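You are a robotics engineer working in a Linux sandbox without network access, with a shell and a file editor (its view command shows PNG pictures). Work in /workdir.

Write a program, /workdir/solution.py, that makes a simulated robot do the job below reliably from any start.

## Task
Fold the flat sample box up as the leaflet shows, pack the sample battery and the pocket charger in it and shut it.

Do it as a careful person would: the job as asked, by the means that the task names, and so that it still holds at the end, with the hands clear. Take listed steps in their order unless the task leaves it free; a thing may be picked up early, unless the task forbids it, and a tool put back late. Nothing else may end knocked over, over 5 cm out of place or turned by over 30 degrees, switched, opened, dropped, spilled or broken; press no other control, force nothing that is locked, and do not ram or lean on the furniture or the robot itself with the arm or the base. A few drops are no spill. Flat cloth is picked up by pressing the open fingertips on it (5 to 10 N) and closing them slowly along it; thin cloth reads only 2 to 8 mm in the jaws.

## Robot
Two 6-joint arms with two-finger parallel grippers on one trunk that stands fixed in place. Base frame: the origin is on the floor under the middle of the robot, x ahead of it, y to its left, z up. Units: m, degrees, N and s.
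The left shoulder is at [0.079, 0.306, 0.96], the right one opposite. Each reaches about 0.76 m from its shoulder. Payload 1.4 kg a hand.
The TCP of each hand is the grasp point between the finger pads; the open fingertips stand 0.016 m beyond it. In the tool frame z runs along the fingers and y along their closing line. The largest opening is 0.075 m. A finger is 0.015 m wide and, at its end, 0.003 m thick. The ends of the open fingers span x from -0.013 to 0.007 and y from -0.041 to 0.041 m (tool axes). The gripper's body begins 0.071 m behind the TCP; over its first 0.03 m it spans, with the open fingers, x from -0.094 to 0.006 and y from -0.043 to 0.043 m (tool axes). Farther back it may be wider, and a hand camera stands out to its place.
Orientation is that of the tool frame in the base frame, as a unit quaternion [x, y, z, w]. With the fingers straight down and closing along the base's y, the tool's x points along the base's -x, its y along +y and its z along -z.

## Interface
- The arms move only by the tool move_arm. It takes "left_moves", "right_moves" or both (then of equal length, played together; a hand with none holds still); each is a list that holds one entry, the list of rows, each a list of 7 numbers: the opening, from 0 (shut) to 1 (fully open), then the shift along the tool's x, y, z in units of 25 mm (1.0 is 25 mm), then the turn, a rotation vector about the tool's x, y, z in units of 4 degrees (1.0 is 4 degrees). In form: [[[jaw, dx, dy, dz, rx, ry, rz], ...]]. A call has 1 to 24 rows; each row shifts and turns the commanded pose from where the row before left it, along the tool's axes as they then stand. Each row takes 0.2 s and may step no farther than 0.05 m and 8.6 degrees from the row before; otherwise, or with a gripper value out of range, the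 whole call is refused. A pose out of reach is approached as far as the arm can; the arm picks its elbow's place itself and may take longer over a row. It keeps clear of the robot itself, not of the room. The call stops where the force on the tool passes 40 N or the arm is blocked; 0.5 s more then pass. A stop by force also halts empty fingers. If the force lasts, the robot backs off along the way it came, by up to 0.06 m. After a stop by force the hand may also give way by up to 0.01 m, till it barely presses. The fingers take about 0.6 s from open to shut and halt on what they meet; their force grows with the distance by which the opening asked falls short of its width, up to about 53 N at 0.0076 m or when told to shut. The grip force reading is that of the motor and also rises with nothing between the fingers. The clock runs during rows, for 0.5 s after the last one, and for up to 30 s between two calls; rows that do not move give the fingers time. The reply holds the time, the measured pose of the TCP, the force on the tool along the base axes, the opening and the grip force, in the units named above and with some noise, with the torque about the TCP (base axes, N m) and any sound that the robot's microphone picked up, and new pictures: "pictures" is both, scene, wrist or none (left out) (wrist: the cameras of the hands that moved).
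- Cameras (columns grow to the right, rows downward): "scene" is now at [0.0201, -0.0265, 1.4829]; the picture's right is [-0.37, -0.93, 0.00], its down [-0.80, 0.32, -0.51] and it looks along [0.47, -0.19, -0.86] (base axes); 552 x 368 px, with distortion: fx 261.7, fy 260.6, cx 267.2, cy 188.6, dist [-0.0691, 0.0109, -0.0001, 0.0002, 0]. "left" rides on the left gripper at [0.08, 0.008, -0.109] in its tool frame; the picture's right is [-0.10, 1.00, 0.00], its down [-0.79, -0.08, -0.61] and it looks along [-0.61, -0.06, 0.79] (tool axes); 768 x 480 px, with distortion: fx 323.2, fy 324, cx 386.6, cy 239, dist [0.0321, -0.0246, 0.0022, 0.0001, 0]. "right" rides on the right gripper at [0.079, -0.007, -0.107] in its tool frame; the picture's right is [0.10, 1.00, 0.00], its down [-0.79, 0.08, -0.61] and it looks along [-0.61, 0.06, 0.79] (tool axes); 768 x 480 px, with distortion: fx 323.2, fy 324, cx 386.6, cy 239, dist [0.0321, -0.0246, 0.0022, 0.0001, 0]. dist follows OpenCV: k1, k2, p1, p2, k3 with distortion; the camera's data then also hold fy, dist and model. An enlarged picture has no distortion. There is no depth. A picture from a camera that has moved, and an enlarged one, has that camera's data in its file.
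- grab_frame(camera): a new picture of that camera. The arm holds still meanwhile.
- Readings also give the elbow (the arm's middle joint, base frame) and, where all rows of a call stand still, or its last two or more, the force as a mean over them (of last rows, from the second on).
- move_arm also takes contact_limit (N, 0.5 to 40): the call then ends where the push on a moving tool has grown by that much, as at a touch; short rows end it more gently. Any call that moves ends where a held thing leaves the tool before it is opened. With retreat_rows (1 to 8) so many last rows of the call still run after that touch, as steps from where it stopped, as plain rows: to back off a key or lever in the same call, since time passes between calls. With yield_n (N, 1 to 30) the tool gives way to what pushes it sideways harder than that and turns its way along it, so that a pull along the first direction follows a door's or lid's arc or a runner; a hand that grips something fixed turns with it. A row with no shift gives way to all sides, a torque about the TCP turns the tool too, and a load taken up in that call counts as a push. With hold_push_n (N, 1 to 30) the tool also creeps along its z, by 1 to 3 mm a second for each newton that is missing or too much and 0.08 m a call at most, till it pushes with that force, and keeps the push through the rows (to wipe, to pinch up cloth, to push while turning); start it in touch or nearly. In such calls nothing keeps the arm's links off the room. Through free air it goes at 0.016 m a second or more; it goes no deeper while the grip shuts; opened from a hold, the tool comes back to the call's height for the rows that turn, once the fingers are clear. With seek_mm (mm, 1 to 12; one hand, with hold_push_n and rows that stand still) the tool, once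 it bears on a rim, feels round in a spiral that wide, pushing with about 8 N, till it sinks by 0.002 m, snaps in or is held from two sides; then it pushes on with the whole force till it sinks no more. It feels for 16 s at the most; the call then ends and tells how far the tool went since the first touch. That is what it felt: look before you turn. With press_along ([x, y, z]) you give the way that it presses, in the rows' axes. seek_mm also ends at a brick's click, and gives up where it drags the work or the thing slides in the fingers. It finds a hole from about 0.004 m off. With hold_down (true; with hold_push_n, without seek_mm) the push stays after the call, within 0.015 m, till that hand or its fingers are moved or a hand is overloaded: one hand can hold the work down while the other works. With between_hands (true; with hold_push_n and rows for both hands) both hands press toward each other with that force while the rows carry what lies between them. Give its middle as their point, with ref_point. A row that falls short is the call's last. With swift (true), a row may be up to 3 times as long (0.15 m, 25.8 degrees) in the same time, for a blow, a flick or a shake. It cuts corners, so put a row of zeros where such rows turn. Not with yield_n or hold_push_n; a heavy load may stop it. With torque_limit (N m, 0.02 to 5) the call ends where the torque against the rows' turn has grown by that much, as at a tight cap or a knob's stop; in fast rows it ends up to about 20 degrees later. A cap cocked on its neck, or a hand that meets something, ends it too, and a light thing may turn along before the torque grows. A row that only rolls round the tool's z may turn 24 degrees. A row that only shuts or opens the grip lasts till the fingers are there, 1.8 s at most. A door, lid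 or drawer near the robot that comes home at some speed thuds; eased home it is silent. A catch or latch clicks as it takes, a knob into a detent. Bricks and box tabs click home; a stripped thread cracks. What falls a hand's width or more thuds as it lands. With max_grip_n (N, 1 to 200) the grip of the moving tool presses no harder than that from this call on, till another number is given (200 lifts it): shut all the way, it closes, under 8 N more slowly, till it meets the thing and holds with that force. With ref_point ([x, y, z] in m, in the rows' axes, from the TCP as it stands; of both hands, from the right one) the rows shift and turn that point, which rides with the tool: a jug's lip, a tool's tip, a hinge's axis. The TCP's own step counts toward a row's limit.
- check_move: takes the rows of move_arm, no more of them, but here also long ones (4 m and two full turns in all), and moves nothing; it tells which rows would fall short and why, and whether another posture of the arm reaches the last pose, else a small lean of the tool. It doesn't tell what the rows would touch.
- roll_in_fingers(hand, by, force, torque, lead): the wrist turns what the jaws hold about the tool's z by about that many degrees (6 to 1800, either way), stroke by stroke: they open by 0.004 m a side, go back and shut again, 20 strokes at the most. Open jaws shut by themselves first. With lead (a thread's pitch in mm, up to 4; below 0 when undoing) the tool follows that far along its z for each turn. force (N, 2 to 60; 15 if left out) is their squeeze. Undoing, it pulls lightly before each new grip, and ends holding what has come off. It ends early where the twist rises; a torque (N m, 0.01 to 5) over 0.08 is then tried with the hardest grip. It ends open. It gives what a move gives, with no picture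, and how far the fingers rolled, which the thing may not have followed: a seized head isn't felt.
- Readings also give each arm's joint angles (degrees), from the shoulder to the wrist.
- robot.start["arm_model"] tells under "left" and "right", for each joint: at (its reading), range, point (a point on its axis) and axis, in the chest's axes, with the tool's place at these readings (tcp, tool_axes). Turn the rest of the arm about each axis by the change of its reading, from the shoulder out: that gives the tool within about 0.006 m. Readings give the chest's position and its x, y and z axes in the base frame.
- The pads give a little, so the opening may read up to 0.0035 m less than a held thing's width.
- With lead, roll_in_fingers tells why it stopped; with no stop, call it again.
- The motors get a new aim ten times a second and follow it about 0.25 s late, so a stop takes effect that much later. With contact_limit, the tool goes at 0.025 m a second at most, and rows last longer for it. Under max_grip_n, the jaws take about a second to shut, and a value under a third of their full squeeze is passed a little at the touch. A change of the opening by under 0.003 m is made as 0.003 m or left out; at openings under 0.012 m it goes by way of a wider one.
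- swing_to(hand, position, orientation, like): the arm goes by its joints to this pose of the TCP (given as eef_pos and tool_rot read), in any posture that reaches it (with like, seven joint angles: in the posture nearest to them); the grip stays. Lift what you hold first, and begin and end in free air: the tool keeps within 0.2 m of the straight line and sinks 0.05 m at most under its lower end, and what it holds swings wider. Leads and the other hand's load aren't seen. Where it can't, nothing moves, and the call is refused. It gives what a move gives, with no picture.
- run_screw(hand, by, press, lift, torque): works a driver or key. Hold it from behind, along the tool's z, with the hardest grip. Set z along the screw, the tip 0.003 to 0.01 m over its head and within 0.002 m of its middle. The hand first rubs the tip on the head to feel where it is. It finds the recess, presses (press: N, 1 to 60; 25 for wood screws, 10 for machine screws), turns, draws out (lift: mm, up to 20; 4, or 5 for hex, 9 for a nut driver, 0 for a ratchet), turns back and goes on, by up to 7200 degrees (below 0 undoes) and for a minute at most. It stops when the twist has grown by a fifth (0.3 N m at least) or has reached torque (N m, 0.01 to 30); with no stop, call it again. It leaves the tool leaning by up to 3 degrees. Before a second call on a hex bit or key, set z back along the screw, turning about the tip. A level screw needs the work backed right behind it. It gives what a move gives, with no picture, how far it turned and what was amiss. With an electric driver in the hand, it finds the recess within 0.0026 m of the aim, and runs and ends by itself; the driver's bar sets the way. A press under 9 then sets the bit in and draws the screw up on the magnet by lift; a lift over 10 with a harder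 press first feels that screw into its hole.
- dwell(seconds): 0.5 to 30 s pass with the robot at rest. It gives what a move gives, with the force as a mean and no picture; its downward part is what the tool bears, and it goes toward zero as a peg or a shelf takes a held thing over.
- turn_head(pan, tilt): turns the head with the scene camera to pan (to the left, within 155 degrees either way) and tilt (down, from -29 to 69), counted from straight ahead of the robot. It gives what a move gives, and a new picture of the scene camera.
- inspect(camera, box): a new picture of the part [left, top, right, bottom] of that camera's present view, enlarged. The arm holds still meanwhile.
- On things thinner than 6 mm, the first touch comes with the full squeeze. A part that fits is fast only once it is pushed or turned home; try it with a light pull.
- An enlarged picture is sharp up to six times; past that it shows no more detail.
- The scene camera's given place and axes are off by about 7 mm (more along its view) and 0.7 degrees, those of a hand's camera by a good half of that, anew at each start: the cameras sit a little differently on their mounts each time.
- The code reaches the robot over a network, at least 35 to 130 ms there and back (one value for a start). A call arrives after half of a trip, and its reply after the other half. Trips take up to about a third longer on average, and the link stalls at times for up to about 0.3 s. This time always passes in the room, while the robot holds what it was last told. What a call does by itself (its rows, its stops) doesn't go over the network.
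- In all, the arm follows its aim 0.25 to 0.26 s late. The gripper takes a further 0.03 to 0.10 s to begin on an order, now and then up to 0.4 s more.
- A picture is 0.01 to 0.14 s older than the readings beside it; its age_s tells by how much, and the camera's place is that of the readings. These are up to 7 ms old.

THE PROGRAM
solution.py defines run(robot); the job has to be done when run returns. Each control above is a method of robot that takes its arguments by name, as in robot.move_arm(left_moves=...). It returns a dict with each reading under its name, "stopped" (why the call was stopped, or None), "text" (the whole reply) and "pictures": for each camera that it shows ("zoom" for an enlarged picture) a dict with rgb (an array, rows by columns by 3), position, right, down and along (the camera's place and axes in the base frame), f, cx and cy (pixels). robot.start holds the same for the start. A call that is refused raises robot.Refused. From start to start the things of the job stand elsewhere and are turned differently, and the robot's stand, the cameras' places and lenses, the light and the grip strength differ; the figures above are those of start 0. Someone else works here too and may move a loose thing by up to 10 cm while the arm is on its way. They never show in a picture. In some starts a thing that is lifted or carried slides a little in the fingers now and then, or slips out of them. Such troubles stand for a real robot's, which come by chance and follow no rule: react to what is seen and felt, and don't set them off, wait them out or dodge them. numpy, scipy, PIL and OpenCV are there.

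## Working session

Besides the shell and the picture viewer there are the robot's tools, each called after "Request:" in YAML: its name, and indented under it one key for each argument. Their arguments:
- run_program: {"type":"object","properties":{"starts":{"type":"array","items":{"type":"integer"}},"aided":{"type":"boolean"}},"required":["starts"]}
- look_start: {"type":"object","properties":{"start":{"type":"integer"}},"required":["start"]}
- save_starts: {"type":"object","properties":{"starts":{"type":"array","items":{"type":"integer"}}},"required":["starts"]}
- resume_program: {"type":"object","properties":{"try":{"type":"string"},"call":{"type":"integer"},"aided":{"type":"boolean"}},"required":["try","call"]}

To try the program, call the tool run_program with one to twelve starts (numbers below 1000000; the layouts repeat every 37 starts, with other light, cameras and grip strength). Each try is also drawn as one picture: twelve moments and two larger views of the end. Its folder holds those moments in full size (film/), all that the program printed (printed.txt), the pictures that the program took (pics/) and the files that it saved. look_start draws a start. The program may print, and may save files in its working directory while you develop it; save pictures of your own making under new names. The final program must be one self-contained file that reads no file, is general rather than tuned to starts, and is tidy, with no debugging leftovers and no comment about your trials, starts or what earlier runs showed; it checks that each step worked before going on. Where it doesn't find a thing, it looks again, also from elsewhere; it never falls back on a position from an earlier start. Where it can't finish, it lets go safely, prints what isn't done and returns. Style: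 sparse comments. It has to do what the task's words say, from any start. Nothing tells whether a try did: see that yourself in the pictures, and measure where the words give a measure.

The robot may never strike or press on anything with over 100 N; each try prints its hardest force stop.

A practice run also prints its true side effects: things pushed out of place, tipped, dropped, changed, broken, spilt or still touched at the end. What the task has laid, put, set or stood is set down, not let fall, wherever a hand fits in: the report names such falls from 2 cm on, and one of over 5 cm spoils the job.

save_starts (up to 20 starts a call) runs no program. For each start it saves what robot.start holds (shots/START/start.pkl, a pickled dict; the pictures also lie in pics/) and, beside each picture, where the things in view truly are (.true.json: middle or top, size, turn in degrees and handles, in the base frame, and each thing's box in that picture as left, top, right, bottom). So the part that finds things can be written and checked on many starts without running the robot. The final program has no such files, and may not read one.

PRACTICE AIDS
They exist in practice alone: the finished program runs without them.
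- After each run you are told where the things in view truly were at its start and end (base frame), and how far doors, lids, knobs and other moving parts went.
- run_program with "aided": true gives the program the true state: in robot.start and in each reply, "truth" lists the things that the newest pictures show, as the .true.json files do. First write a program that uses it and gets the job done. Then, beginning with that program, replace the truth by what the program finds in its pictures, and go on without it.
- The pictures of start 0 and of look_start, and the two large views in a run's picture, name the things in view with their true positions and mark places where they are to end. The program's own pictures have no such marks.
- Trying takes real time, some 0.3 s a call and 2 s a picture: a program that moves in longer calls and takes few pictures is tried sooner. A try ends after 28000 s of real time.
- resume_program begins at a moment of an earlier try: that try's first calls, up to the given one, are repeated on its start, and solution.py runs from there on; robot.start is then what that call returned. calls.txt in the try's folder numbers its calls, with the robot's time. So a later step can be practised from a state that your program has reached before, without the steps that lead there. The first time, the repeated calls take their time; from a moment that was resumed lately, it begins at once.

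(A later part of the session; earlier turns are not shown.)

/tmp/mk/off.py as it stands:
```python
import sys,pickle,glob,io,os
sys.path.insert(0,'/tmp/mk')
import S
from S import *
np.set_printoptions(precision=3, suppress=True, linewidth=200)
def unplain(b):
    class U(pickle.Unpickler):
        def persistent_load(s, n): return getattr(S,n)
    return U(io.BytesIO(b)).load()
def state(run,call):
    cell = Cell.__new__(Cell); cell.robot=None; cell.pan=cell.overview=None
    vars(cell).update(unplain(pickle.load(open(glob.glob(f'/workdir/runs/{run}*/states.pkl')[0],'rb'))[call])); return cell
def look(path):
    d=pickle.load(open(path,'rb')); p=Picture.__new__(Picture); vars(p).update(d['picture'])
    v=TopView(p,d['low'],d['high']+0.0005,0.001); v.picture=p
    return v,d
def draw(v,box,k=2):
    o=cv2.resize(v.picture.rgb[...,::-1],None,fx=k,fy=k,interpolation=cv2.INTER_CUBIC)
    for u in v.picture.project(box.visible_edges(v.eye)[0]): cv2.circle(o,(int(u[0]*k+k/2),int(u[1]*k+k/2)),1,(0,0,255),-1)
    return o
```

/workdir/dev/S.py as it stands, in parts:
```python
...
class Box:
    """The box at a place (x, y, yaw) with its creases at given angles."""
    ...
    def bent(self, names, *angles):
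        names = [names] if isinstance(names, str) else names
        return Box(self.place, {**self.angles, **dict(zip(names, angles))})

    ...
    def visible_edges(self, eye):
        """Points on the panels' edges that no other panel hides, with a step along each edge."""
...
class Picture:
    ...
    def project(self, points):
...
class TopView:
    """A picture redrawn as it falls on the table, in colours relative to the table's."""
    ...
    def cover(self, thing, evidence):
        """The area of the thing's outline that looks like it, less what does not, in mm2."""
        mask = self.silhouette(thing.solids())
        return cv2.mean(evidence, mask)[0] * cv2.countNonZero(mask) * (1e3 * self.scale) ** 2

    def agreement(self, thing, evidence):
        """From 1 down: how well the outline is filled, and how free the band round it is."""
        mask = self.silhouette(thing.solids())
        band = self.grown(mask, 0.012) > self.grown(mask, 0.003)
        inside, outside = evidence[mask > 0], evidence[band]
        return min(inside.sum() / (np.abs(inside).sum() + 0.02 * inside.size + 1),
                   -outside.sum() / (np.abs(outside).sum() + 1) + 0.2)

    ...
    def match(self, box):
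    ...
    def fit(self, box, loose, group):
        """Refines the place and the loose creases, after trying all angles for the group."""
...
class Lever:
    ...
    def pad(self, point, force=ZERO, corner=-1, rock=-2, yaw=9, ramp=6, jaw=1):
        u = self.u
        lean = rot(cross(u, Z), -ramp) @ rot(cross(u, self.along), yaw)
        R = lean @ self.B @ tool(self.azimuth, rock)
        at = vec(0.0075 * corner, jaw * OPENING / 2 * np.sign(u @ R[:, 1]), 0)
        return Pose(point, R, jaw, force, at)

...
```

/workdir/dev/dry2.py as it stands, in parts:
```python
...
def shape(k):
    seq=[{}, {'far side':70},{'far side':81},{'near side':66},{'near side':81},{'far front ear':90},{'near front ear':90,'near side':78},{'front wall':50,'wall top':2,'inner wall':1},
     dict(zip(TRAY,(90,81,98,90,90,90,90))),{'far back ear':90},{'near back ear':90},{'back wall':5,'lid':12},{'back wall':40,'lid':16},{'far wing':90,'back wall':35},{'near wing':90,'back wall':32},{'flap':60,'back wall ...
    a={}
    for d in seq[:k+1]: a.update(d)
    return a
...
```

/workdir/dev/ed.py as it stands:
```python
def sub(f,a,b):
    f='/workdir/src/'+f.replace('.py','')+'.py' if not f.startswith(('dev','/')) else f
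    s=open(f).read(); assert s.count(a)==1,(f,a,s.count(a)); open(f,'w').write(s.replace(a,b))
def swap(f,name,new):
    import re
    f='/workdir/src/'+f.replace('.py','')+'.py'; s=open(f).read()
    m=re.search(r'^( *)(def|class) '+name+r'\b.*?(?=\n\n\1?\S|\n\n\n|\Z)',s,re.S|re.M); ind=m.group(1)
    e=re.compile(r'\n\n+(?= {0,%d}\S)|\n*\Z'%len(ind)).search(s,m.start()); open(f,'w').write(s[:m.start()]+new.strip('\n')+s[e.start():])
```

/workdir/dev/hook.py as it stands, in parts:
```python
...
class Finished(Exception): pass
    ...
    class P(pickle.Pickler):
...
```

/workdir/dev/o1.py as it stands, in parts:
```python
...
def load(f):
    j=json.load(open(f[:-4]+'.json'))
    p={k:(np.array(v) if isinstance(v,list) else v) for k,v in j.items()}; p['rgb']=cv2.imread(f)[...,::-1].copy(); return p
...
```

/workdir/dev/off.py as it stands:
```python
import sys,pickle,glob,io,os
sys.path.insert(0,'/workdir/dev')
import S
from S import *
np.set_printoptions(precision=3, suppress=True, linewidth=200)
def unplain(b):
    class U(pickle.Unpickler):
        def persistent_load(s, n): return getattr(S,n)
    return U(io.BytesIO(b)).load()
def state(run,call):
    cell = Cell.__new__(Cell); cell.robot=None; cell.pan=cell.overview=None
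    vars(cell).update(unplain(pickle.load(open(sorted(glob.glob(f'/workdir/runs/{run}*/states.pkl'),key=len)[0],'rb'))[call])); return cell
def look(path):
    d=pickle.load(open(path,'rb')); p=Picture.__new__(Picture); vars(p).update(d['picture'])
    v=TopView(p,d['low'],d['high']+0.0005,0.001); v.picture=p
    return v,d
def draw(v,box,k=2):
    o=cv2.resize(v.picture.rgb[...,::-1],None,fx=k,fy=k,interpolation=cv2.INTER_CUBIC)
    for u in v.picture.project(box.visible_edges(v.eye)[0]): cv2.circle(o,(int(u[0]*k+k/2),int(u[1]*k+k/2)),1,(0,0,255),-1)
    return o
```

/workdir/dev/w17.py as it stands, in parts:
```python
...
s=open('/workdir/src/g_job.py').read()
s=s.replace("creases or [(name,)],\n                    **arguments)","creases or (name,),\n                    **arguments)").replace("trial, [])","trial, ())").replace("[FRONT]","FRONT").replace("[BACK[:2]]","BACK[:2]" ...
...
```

```bash
cd /workdir; awk '{n=substr($1,2)+0; if (n>=356 && n<=540) print}' runs/097_start224/log.txt | grep -E "see|agreement" | sed -E 's/S\+.*bk/bk/' | cut -c1-160; cat src/d_sight.py | sed -n 95,310p
```

```text
[356 828s] see box 0.372 -0.048 9 err(17,3,0.2) bk~34 lid=20 W+~89 1s
[366 850s] see box 0.433 -0.049 5 err(17,4,0.0) bk~34 lid=20 W+~89 1s
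[381 896s] see box 0.432 -0.049 4 err(17,4,0.2) bk~33 lid=20 flap=-4(est 0) W+~89 W-=90(est 8) 1s
[400 930s] see box 0.434 -0.050 4 err(17,3,0.1) bk~32 lid~20 flap=-4(est 0) W+~89 W-=90(est 10) 1s
[409 953s] see box 0.412 -0.079 0 err(17,4,0.4) bk~32 lid~20 flap=-4(est 0) W+~89 W-~10 1s
[428 987s] see box 0.413 -0.079 0 err(17,3,0.2) bk~32 lid~18 flap=-4(est 0) W+~89 W-~-2 1s
[447 1022s] see box 0.413 -0.079 0 err(17,3,-0.2) bk~32 lid~18 flap=-4(est 0) W+~89 1s
[457 1047s] see box 0.442 -0.056 7 err(17,4,0.1) bk~32 lid~18 flap=-4(est 0) W+~89 1s
[476 1081s] see box 0.442 -0.056 7 err(17,4,-0.2) bk~32 lid~18 flap=-4(est 0) W+~89 1s
[495 1116s] see box 0.442 -0.057 6 err(17,3,0.0) bk~32 lid~18 flap=-4(est 0) W+~89 1s
[505 1137s] see box 0.423 -0.107 1 err(17,3,-0.2) bk~32 lid~18 flap=-4(est 0) W+~89 1s
[524 1171s] see box 0.424 -0.108 0 err(17,4,0.4) bk~32 lid~18 flap=-4(est 0) W+~89 W-~92 1s
[538 1213s] see box 0.425 -0.108 0 err(17,3,-0.4) bk~33 lid~18 flap=-6(est 0) W+~89 W-~92 1s
            ray = self.ray((vec(x[top].mean(), y[top].mean()) + 0.5) / 4 + (u - 40.5, v - 40.5))
            rays.append(ray @ arm.R / np.linalg.norm((ray @ arm.R)[::2]))
        apex = np.mean(rays, 0) * span / (rays[1][1] - rays[0][1])
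        return (self.position - arm.p) @ arm.R + apex - APEX


def unclipped(rgb):
    """In a blown-out picture, white stands for much more than it reads: darkens all the rest."""
    green = rgb[..., 1]
    if (green > 250).mean() < max(0.3, 0.75 * (green > 200).mean()):
        return rgb
    return np.uint8(np.interp(rgb, (0, 246, 253), (0, 165, 255)))


def sample(image, pixels):
    return map_coordinates(image, [pixels[..., 1], pixels[..., 0]], order=1, mode='nearest')


def warmth_of(rgb):
    return (rgb[..., 0] - rgb[..., 2]) / (rgb[..., 0] + rgb[..., 2] + 0.1)


def white_of(colours):
    """The colour of the table or a label: pale, and cooler than the card."""
    pallor = colours.min(1)
    pale = colours[pallor >= 0.6 * np.percentile(pallor, 98)]
    warmth = warmth_of(pale)
    return np.maximum(np.percentile(pale[warmth < np.percentile(warmth, 10) + 0.08], 60, 0), 1)


def disc(radius):
    return cv2.getStructuringElement(cv2.MORPH_ELLIPSE, (2 * int(radius) + 1,) * 2)


def crowding(pixels, tx, ty, length, span=9):
    """How many edges fall together at each point; they have to share its evidence."""
    pairs = cKDTree(pixels).query_pairs(span, output_type='ndarray')
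    i, j = np.r_[pairs, pairs[:, ::-1]].T
    dx, dy = (pixels[j] - pixels[i]).T
    along, across = np.abs(dx * tx[i] + dy * ty[i]), dx * ty[i] - dy * tx[i]
    shares = length[j] * (1 - along / span) * np.exp(-(across / 3) ** 2)
    return np.maximum((length + np.bincount(i, shares, len(pixels))) / span, 1)


class TopView:
    """A picture redrawn as it falls on the table, in colours relative to the table's."""

    def __init__(self, picture, low, high, scale):
        self.eye, self.low, self.scale = picture.position, np.array(low), scale
        x, y = np.meshgrid(*(np.arange(a, b, scale) for a, b in zip(low, high)))
        self.grid = np.dstack([x, y])
        pixels = np.float32(picture.project(np.dstack([x, y, np.full_like(x, TABLE)])))
        rgb = np.float32(cv2.remap(picture.rgb, pixels, None, cv2.INTER_LINEAR))
        self.clear = cv2.remap(picture.clear, pixels, None, cv2.INTER_NEAREST) > 0
        rgb /= white_of(rgb[self.clear]) if self.clear.any() else 1
        self.warmth = warmth_of(rgb)
        self.light, self.blue = rgb.mean(2), self.warmth < -0.13
        self.card = self.evidence(np.clip((self.warmth - 0.115) / 0.05, -1, 1))
        self.card[self.grown(np.uint8(self.blue), 0.003) > 0] = 0
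        smooth = cv2.GaussianBlur(np.log(self.light + 0.1), (0, 0), 0.9)
        gx, gy = (cv2.Sobel(smooth, cv2.CV_32F, *d) * self.clear / 8 for d in ((1, 0), (0, 1)))
        self.slopes = [cv2.GaussianBlur(g, (0, 0), 1.2) for g in (gx * gx, gx * gy, gy * gy)]

    def evidence(self, votes):
        return np.float32(np.where(self.clear, votes, 0))

    def grown(self, mask, margin):
        return cv2.dilate(mask, disc(margin / self.scale))

    def pixels(self, points):
        rays = points - self.eye
        reach = (TABLE - self.eye[2]) / np.minimum(rays[:, 2:], -0.01)
        return (self.eye[:2] + rays[:, :2] * reach - self.low) / self.scale

    def silhouette(self, solids, shape=None, shift=0):
        mask = np.zeros(shape or self.light.shape, np.uint8)
        for solid in solids:
            corners = np.int32((self.pixels(solid) + shift) * 16)
            cv2.fillConvexPoly(mask, cv2.convexHull(corners), 1, shift=4)
        return mask

    def covered(self, things, margin):
        solids = [solid for thing in things for solid in thing.solids()]
        return self.grown(self.silhouette(solids), margin) > 0

    def cover(self, thing, evidence):
        """The area of the thing's outline that looks like it, less what does not, in mm2."""
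        mask = self.silhouette(thing.solids())
        return cv2.mean(evidence, mask)[0] * cv2.countNonZero(mask) * (1e3 * self.scale) ** 2

    def agreement(self, thing, evidence):
        """From 1 down: how well the outline is filled, and how free the band round it is."""
        mask = self.silhouette(thing.solids())
        band = self.grown(mask, 0.012) > self.grown(mask, 0.003)
        inside, outside = evidence[mask > 0], evidence[band]
        return min(inside.sum() / (np.abs(inside).sum() + 0.02 * inside.size + 1),
                   -outside.sum() / (np.abs(outside).sum() + 1) + 0.2)

    def locate(self, thing, evidence, yaws, radius):
        """The thing at its best place in the whole view."""
        half, found = int(radius / self.scale), []
        shift = half - (thing.place[:2] - self.low) / self.scale
        for yaw in yaws:
            turned = thing.moved(vec(*thing.place[:2], yaw))
            mask = self.silhouette(turned.solids(), (2 * half + 1,) * 2, shift)
            kernel = np.float32(2 * mask) - self.grown(mask, 0.016)
            fit = cv2.filter2D(evidence, -1, kernel, borderType=cv2.BORDER_CONSTANT)
            _, score, _, (u, v) = cv2.minMaxLoc(fit)
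            found.append((score, *self.grid[v, u], yaw))
        return thing.moved(vec(*max(found)[1:]))

    def settle(self, thing, evidence):
        steps = np.diag([3 * self.scale, 3 * self.scale, 3])
        place = climb(lambda x: self.cover(thing.moved(x), evidence), thing.place, steps)[0]
        return thing.moved(place)

    def match(self, box):
        points, steps = box.visible_edges(self.eye)
        pixels = self.pixels(points)
        along = self.pixels(points + steps) - pixels
        length = np.linalg.norm(along, axis=1) + 1e-6
        (tx, ty), (xx, xy, yy) = along.T / length, (sample(g, pixels) for g in self.slopes)
        energy = np.maximum(ty * ty * xx - 2 * tx * ty * xy + tx * tx * yy, 0)
        weight = length * (xx + yy > 0) / crowding(pixels, tx, ty, length)
        edges = (energy / (energy + 0.02 ** 2) - 0.35) @ weight * 1e3 * self.scale
        sunk = max(0, TABLE - points[:, 2].min())
        return self.cover(box, self.card) + 5 * edges - 2e5 * sunk

    def fit(self, box, loose, group):
        """Refines the place and the loose creases, after trying all angles for the group."""
        for _ in range(2 if group else 0):
            scan = np.arange(0, 110, (4, 10, 15)[len(group) - 1])
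            tried = [box.bent(group, *a) for a in itertools.product(scan, repeat=len(group))]
            tried = sorted(tried, key=lambda b: -self.cover(b, self.card))[:60]
            tried = sorted(tried, key=lambda b: -self.match(b))[:2 * len(group) - 1] + [box]
            standing = len(group) == 1 and box[group[0]] > 76  # edge-on, its lean hardly shows
            box = max((self.refine(b, group, 2) for b in tried),
                      key=lambda b: self.match(b) - 12 * standing * min(box.bend_to(b), 15))
            box = self.refine(box, sorted(loose), 4)
        return box if group else self.refine(box, sorted(loose), 4)

    def refine(self, box, names, rounds):
        def shaped(x):
            return box.moved(x[:3]).bent(names, *x[3:])

        def score(x):
            return self.match(shaped(x)) - 8 * box.bend_to(shaped(x))

        start = np.r_[box.place, [box[name] for name in names]]
        steps = list(np.diag([0.003, 0.003, 1.5] + [6] * len(names)))
        steps += [steps[3 + k] - steps[3 + names.index(PANELS[name].parent)]
                  for k, name in enumerate(names)
                  if PANELS[name].parent in names and name in FRONT + BACK]
        return shaped(climb(score, start, np.array(steps), rounds)[0])

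    def casing(self, item):
        dark = (self.light < 0.5) & (self.warmth < 0.15) & ~self.blue
        return (self.blue if item.blue else dark) & self.clear

    def enclosed(self, casing):
        """A casing's colour, filled in with the label that it surrounds."""
        mask = np.uint8(casing)
        for contour in cv2.findContours(mask, cv2.RETR_LIST, cv2.CHAIN_APPROX_SIMPLE)[0]:
            hull = cv2.convexHull(contour)
            if cv2.contourArea(hull) * self.scale ** 2 < 0.008:
                cv2.fillConvexPoly(mask, hull, 1)
        return mask & (self.warmth < 0.15)

    def looks_like(self, item, box):
        """Evidence for the item; none against it in deep shade or behind the box's walls."""
        casing = self.casing(item)
        if not item.blue:
            casing &= self.grown(self.enclosed(self.blue), 0.003) == 0
        unknown = self.silhouette(box.solids(WALLS)) | (self.light < 0.3)
        return self.evidence(np.where(self.enclosed(casing), 1, unknown - 1.0))

    def shows(self, item, evidence):
        """Whether the item is there. Its label has to show unless it may have turned over."""
        outline = self.silhouette(item.solids()) > 0
        share = self.casing(item)[outline].sum() / ((evidence[outline] != 0).sum() + 1)
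        seen = (evidence[outline] > 0).sum() * self.scale ** 2 / item.size[0] / item.size[1:].max()
        coloured = share > (0.5 if item.on_edge() else 0.15) and (share < 0.8 or item.lifted)
        return coloured and seen > 0.4 and self.agreement(item, evidence) > 0.6


class Table:
    """The table's front edge, its free spots, and the leaflet as a wall of points."""

    def __init__(self, view, things):
        taken = view.covered(things, 0.02)
        self.edge = self.front_edge(view, view.clear & ~taken)
        x, y = view.grid[..., 0], view.grid[..., 1]
        printed = (view.slopes[0] + view.slopes[2] > 0.03 ** 2) & view.clear & ~taken
        printed = np.uint8(printed & (x > self.edge + 0.1) & (np.abs(y) < 0.42))
        for operation in (cv2.MORPH_CLOSE, cv2.MORPH_OPEN):
            printed = cv2.morphologyEx(printed, operation, disc(0.012 / view.scale))
        rows = np.flatnonzero(printed.any(1))[::4]
        feet = view.grid[rows, printed[rows].argmax(1)]
        self.wall = np.array([(x + 0.45 * up, y, TABLE + up, 0.01) for x, y in feet if x < 0.8
                              for up in np.arange(0, 0.28, 0.025)] + [(1, 0, TABLE, 0)])
        bare = (view.light > 0.7) & (np.abs(view.warmth) < 0.07) & view.clear & (printed == 0)
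        depth = cv2.distanceTransform(np.uint8((bare | taken) & (x > self.edge)), cv2.DIST_L2, 5)
        self.spots = view.grid[::3, ::3][depth[::3, ::3] * view.scale > 0.055]

    @staticmethod
    def front_edge(view, free):
        """The x of the farthest line across the view at which the light drops toward the robot."""
        light = np.where(free, np.log(view.light + 0.1), np.nan)
        drop = np.roll(light, -2, 1) - np.roll(light, 2, 1)
        xs = np.arange(0.17, 0.42, 0.002)
        x, slope, y = np.meshgrid(xs, np.linspace(-0.04, 0.04, 9), np.arange(-0.4, 0.4, 0.01),
                                  indexing='ij')
        drops = sample(drop, (np.stack([x + slope * y, y], -1) - view.low) / view.scale)
        score = (np.nansum(drops.clip(-0.1, 0.4), 2) / (np.isfinite(drops).sum(2) + 2)).max(1)
        last = xs[score >= min(0.13, score.max())][-1]
        return xs[np.argmax(score * (xs > last - 0.02) * (xs <= last))]
```

```bash
cd /workdir; ./build; cat > dev/v224.py <<'EOF'
import sys, pickle; sys.path.insert(0, 'dev')
from S import *
outs = []
for n in sys.argv[2:]:
    d = pickle.load(open(f'runs/{sys.argv[1]}/look{int(n):04d}.pkl', 'rb'))
    p = Picture.__new__(Picture); p.__dict__.update(d['picture'])
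    v = TopView(p, d['low'], d['high'] + 0.0005, 0.001)
    b = Box(*d['after'])
    print(n, [(a, round(v.match(b.bent('near wing', a))), round(v.cover(b.bent('near wing', a), v.card))) for a in (0, 8, 30, 60, 80, 89, 95)])
    im = p.rgb.copy()
    for pt in p.project(b.bent('near wing', 89).visible_edges(p.position)[0]): cv2.circle(im, tuple(np.int32(pt)), 1, (255, 0, 0), -1)
    card = np.uint8(127 + 127 * v.card)[::-1, ::-1].transpose(1, 0)[::-1, ::-1]
    card = np.uint8(127 + 127 * v.card).T[::-1, ::-1]
    card = cv2.resize(card, (int(card.shape[1] * im.shape[0] / card.shape[0]), im.shape[0]))
    outs.append(np.hstack([p.rgb, im, np.dstack([card] * 3)]))
w = max(o.shape[1] for o in outs)
cv2.imwrite('pics/s.png', np.vstack([np.pad(o, ((0, 0), (0, w - o.shape[1]), (0, 0))) for o in outs])[..., ::-1])
EOF
python3 dev/v224.py 097_start224 381 524
```

```text
381 [(0, 78577, 72558), (8, 78769, 72719), (30, 77942, 71864), (60, 78140, 72099), (80, 78250, 72100), (89, 78526, 72103), (95, 78469, 72109)]
524 [(0, 78286, 72184), (8, 78277, 72177), (30, 77418, 71257), (60, 77968, 71854), (80, 78049, 71852), (89, 78346, 71860), (95, 78306, 71862)]
```

View /workdir/pics/s.png

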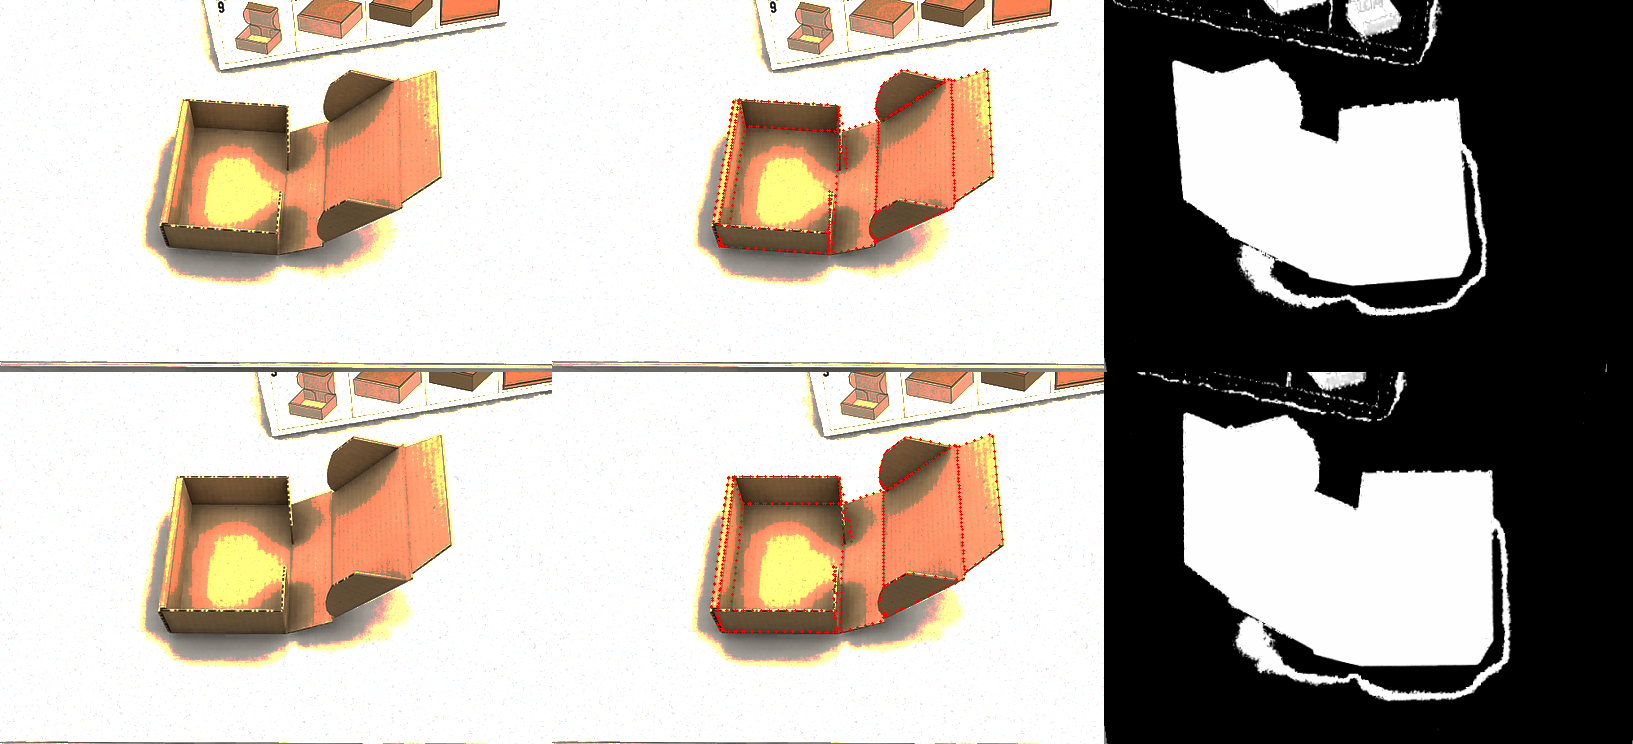

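```bash
cd /workdir; sed -n 1,40p src/d_sight.py; cat > dev/v224b.py <<'EOF'
import sys, pickle, glob; sys.path.insert(0, 'dev')
from S import *
from multiprocessing import Pool
def variants(rgb):
    raw = np.interp(rgb, (0, 165, 254, 255), (0, 246, 253, 255))
    keep = raw * np.interp(raw.min(2, keepdims=True), (246, 253), (0.67, 1))
    return dict(old=rgb, keep=np.uint8(keep))
def one(f):
    d = pickle.load(open(f, 'rb')); txt = f[-8:-4]
    if not d['truth']: return txt
    for name, rgb in variants(d['picture']['rgb']).items():
        p = Picture.__new__(Picture); p.__dict__.update(d['picture']); p.rgb = rgb
        v = TopView(p, d['low'], d['high'] + 0.0005, 0.001)
        b = v.fit(Box(*d['before']), d['loose'], d['groups'][0] if d['groups'] else ())
        t = d['truth']; g = d['groups'][0] if d['groups'] else ()
        txt += f" | {name} a={v.agreement(b, v.card):.2f} e={((b.place - t[0]) * [1e3, 1e3, 1]).round(1)} " + ' '.join(f'{k}:{b[k]:.0f}/{t[1][k]:.0f}' for k in g)
    return txt
with Pool(4) as P: print('\n'.join(P.map(one, sorted(glob.glob('runs/097_start224/look*.pkl')))))
EOF
python3 dev/v224b.py
```

```text
APEX = vec(0.0059, 0, 0.0144)  # where the fingertips' outline peaks in a hand camera's picture


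class Picture:
    def __init__(self, data, arms):
        flip = arms[0].flip
        self.rgb, self.position = unclipped(data['rgb']), data['position'] * flip
        self.axes = (np.array([data[key] for key in ('right', 'down', 'along')]) * flip).T
        self.f, self.centre = vec(data['f'], data.get('fy', data['f'])), vec(data['cx'], data['cy'])
        self.dist = np.array(data.get('dist', [0] * 5), float)
        self.size = np.array(self.rgb.shape[1::-1])
        self.clear = np.ones(self.rgb.shape[:2], np.uint8)
        for arm in arms:
            self.hide(arm.outline())

    def hide(self, balls):
        for (x, y, z), radius in zip((balls[:, :3] - self.position) @ self.axes, balls[:, 3]):
            if z > radius + 0.04 and np.hypot(x, y) < 2.5 * z:
                radius = (radius + min(0.016, 0.08 * z)) * np.linalg.norm([x, y, z]) / z ** 2
                centre = self.centre + self.f * vec(x, y) / z
                cv2.circle(self.clear, centre.astype(int).tolist(), int(radius * self.f[0]), 0, -1)

    def moved(self, shift, turn):
        picture = copy.copy(self)
        picture.position, picture.axes = self.position + shift, turn @ self.axes
        return picture

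    def project(self, points):
        local = (points - self.position) @ self.axes
        x, y = np.moveaxis(local[..., :2] / np.maximum(local[..., 2:], 1e-3), -1, 0)
        k1, k2, p1, p2, _ = self.dist
        r = np.minimum(x * x + y * y, 3)
        k = 1 + k1 * r + k2 * r * r
        return self.centre + self.f * np.stack([x * k + 2 * p1 * x * y + p2 * (r + 2 * x * x),
                                                y * k + 2 * p2 * x * y + p1 * (r + 2 * y * y)], -1)

    def ray(self, pixel):
        distorted = ((pixel - self.centre) / self.f)[None, None]
        return self.axes @ np.r_[cv2.undistortPoints(distorted, np.eye(3), self.dist)[0, 0], 1]

0008 | old a=0.97 e=[16.4  3.1  0.1]  | keep a=-0.98 e=[16.8  3.9  0.1] 
0029 | old a=0.97 e=[16.4  3.1  0.1]  | keep a=-0.91 e=[15.3  2.4  0.1] 
0041 | old a=0.97 e=[17.4  2.9  0.4]  | keep a=-0.86 e=[16.6  2.9  0.4] 
0056 | old a=0.97 e=[17.1  2.9  0.4]  | keep a=-0.85 e=[16.   2.9  0.4] 
0079 | old a=0.97 e=[17.1  3.3  0.4]  | keep a=-0.86 e=[16.   2.9  0.2] 
0100 | old a=0.97 e=[16.4  3.1  0.6] far side:70/nan | keep a=-0.16 e=[16.4  2.4  0.8] far side:72/nan
0113 | old a=0.97 e=[17.1  3.8  0.6] far side:81/nan | keep a=-0.13 e=[17.1  3.4  0.8] far side:83/nan
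0133 | old a=0.97 e=[18.5  3.6  1.1] near side:64/nan | keep a=-0.02 e=[18.9  4.   1.1] near side:64/nan
0145 | old a=0.97 e=[20.   2.7  0.6]  | keep a=-0.06 e=[20.   3.9  0.6] 
0158 | old a=0.97 e=[18.5  3.1  0.6] near side:77/nan | keep a=-0.01 e=[18.5  2.4  1. ] near side:78/nan
0172 | old a=0.97 e=[17.5  3.5  0.5] far front ear:90/nan | keep a=0.01 e=[17.1  3.1  0.7] far front ear:94/nan
0186 | old a=0.97 e=[16.9  3.4 -0.1] near front ear:84/90 | keep a=0.07 e=[16.1  3.4  0.1] near front ear:84/90
0207 | old a=0.97 e=[16.5  3.4 -0.1] front wall:51/50 wall top:1/1 inner wall:1/1 | keep a=0.19 e=[17.2  1.9  0.2] front wall:40/50 wall top:70/1 inner wall:102/1
0218 | old a=0.98 e=[16.9  3.   0.6]  | keep a=0.32 e=[16.5  2.2  0.6] 
0247 | old a=0.97 e=[16.8  3.6  0.2]  | keep a=0.30 e=[16.7  3.2  0.4] 
0259 | old a=0.97 e=[16.9  3.  -0.1]  | keep a=0.38 e=[15.4  2.2 -0.2] 
0273 | old a=0.98 e=[16.3  2.8 -0.1] far back ear:76/nan | keep a=0.35 e=[15.9  2.   0.1] far back ear:88/nan
0284 | old a=0.98 e=[17.   3.  -0.1]  | keep a=0.16 e=[17.   2.6  0.1] 
0298 | old a=0.97 e=[16.6  3.4 -0.1] near back ear:93/nan | keep a=0.20 e=[15.9  3.  -0.1] near back ear:92/nan
0319 | old a=0.97 e=[15.9  2.2  0.8] back wall:6/nan lid:13/16 | keep a=0.78 e=[15.9  2.6  0.2] back wall:-1/nan lid:21/16
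0333 | old a=0.97 e=[16.8  2.8  0.2] back wall:34/nan lid:21/20 | keep a=0.95 e=[16.   2.4  0.4] back wall:34/nan lid:21/20
0342 | old a=0.98 e=[17.3  4.   0.6]  | keep a=0.96 e=[17.3  3.2  1. ] 
0356 | old a=0.97 e=[17.3  2.9  0.2] far wing:89/nan | keep a=0.96 e=[16.1  3.2  0.4] far wing:91/nan
0366 | old a=0.97 e=[16.6  3.6  0. ]  | keep a=0.95 e=[15.9  2.9  0.2] 
0381 | old a=0.94 e=[17.3  3.6  0.2] near wing:8/90 | keep a=0.95 e=[16.1  4.   0.8] near wing:89/90
0400 | old a=0.94 e=[16.8  3.1  0.1] near wing:10/90 | keep a=0.95 e=[16.4  2.8  0.4] near wing:92/90
0409 | old a=0.94 e=[16.9  4.3  0.4]  | keep a=0.87 e=[16.5  3.9  0.8] 
0428 | old a=0.94 e=[17.   3.1  0.2] near wing:-2/nan | keep a=0.95 e=[15.9  4.6  0.2] near wing:92/nan
0447 | old a=0.94 e=[17.4  2.8 -0.2] near wing:-2/nan | keep a=0.95 e=[16.3  2.4 -0.2] near wing:92/nan
0457 | old a=0.93 e=[16.5  3.7  0.1]  | keep a=0.85 e=[16.1  3.   0.5] 
0476 | old a=0.93 e=[16.9  3.7 -0.2] near wing:-2/nan | keep a=0.95 e=[16.5  3.   0.1] near wing:92/nan
0495 | old a=0.93 e=[17.3  3.2  0. ] near wing:0/nan | keep a=0.95 e=[16.5  3.2  0.4] near wing:92/nan
0505 | old a=0.94 e=[17.4  3.  -0.2]  | keep a=0.86 e=[17.   2.6 -0.1] 
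0524 | old a=0.97 e=[17.1  3.6  0.4] near wing:92/nan | keep a=0.95 e=[16.4  3.2  0.6] near wing:92/nan
0538 | old a=0.97 e=[16.9  2.9 -0.4] near wing:92/nan | keep a=0.95 e=[16.5  2.9 -0.4] near wing:92/nan
0552 | old a=0.97 e=[17.4  2.7  0.4] flap:52/62 | keep a=0.94 e=[15.5  4.2  1. ] flap:64/62
0565 | old a=0.91 e=[17.4  3.1  0.4]  | keep a=0.87 e=[17.4  2.7  0.8] 
0568 | old a=0.91 e=[17.   2.7  0.2]  | keep a=0.87 e=[17.4  3.1  0.8] 
0577 | old a=0.89 e=[16.3  2.   0.8]  | keep a=0.85 e=[15.9  2.7  0.6] 
0590 | old a=0.81 e=[16.6  2.   1. ]  | keep a=0.77 e=[15.5  2.7  0.4] 
0593 | old a=0.81 e=[16.3  2.4  0.6]  | keep a=0.77 e=[15.9  2.7  0.8] 
0617 | old a=0.96 e=[15.6  3.  -0.5] back wall:84/nan lid:88/nan flap:92/nan | keep a=0.75 e=[16.   3.   0.1] back wall:86/nan lid:88/nan flap:105/nan
0624 | old a=0.95 e=[15.6  2.6 -0.5] back wall:84/nan lid:96/nan flap:84/nan | keep a=0.80 e=[15.6  3.4  0.4] back wall:86/nan lid:94/nan flap:105/nan
```

```bash
cd /workdir; sed -i 's/    keep = raw .*/    keep = raw * np.interp(np.minimum(raw, raw[..., 1:2]), (246, 253), (0.67, 1))/; s/return dict(old=rgb, keep/return dict(keep/' dev/v224b.py; python3 dev/v224b.py; grep -n "unclipped" -r dev/*.py | grep -v "^dev/S.py" | head
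```

```text
0008 | keep a=0.97 e=[16.4  3.1  0.1] 
0029 | keep a=0.97 e=[16.4  3.1  0.1] 
0041 | keep a=0.97 e=[17.4  2.9  0.4] 
0056 | keep a=0.97 e=[17.1  2.9  0.4] 
0079 | keep a=0.97 e=[17.1  3.3  0.4] 
0100 | keep a=0.97 e=[16.4  3.1  0.6] far side:69/nan
0113 | keep a=0.97 e=[17.1  3.8  0.6] far side:81/nan
0133 | keep a=0.97 e=[18.9  3.6  1.1] near side:64/nan
0145 | keep a=0.97 e=[20.   2.7  0.6] 
0158 | keep a=0.97 e=[18.5  3.1  0.6] near side:77/nan
0172 | keep a=0.97 e=[17.5  3.5  0.5] far front ear:90/nan
0186 | keep a=0.97 e=[16.9  3.4 -0.1] near front ear:84/90
0207 | keep a=0.97 e=[16.9  3.4  0.1] front wall:50/50 wall top:0/1 inner wall:3/1
0218 | keep a=0.98 e=[16.9  3.   0.6] 
0247 | keep a=0.97 e=[16.8  3.6  0.2] 
0259 | keep a=0.97 e=[16.9  3.4 -0.1] 
0273 | keep a=0.98 e=[16.3  3.1 -0.1] far back ear:89/nan
0284 | keep a=0.98 e=[17.   3.  -0.1] 
0298 | keep a=0.97 e=[16.6  3.7 -0.1] near back ear:94/nan
0319 | keep a=0.97 e=[16.3  2.2  0.6] back wall:6/nan lid:12/16
0333 | keep a=0.97 e=[16.8  2.8  0.2] back wall:34/nan lid:21/20
0342 | keep a=0.98 e=[17.3  4.   0.6] 
0356 | keep a=0.97 e=[17.3  2.9  0.2] far wing:89/nan
0366 | keep a=0.97 e=[16.6  3.6  0. ] 
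0381 | keep a=0.97 e=[17.3  3.6  0.4] near wing:89/90
0400 | keep a=0.97 e=[16.8  3.1  0.2] near wing:92/90
0409 | keep a=0.92 e=[16.9  4.3  0.4] 
0428 | keep a=0.97 e=[17.   3.5  0.2] near wing:92/nan
0447 | keep a=0.97 e=[17.4  3.1 -0.2] near wing:91/nan
0457 | keep a=0.92 e=[16.5  3.7  0.1] 
0476 | keep a=0.97 e=[16.5  3.4 -0.2] near wing:89/nan
0495 | keep a=0.97 e=[17.3  3.6  0.2] near wing:90/nan
0505 | keep a=0.92 e=[17.4  3.  -0.2] 
0524 | keep a=0.97 e=[17.1  3.6  0. ] near wing:91/nan
0538 | keep a=0.97 e=[17.3  2.9 -0.2] near wing:92/nan
0552 | keep a=0.97 e=[17.4  2.7  0.4] flap:52/62
0565 | keep a=0.91 e=[17.4  3.1  0.4] 
0568 | keep a=0.91 e=[17.   2.7  0.2] 
0577 | keep a=0.89 e=[16.3  2.   0.8] 
0590 | keep a=0.81 e=[16.6  2.   0.8] 
0593 | keep a=0.81 e=[16.3  2.4  0.6] 
0617 | keep a=0.94 e=[15.6  3.  -0.5] back wall:84/nan lid:88/nan flap:91/nan
0624 | keep a=0.94 e=[15.6  2.6 -0.5] back wall:84/nan lid:96/nan flap:84/nan
```

```bash
cd /workdir; python3 - <<'EOF'
import sys; sys.path.insert(0, 'dev')
from ed import *
sub('d_sight', "    green = rgb[..., 1]\n", "    green = rgb[..., 1:2]\n")
sub('d_sight', "np.uint8(np.interp(rgb, (0, 246, 253), (0, 165, 255)))", "np.uint8(rgb * np.interp(np.minimum(rgb, green), (246, 253), (0.67, 1)))")
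EOF
grep -H agreement runs/0{73,79,85,97}_*/log.txt | awk '{print $1,$NF}' | sort -k2 | head -30; ./build ""; python3 dev/mock.py 1 2>&1 | tail -3
```

```text
runs/079_start116/log.txt:[7 0.85
1: box [ 0.511 -0.093 -5.   ] edge 0.312 foot 0.77 moves 10 slides 2 t 1018 h 9289.1918 cpu 87 ok
```

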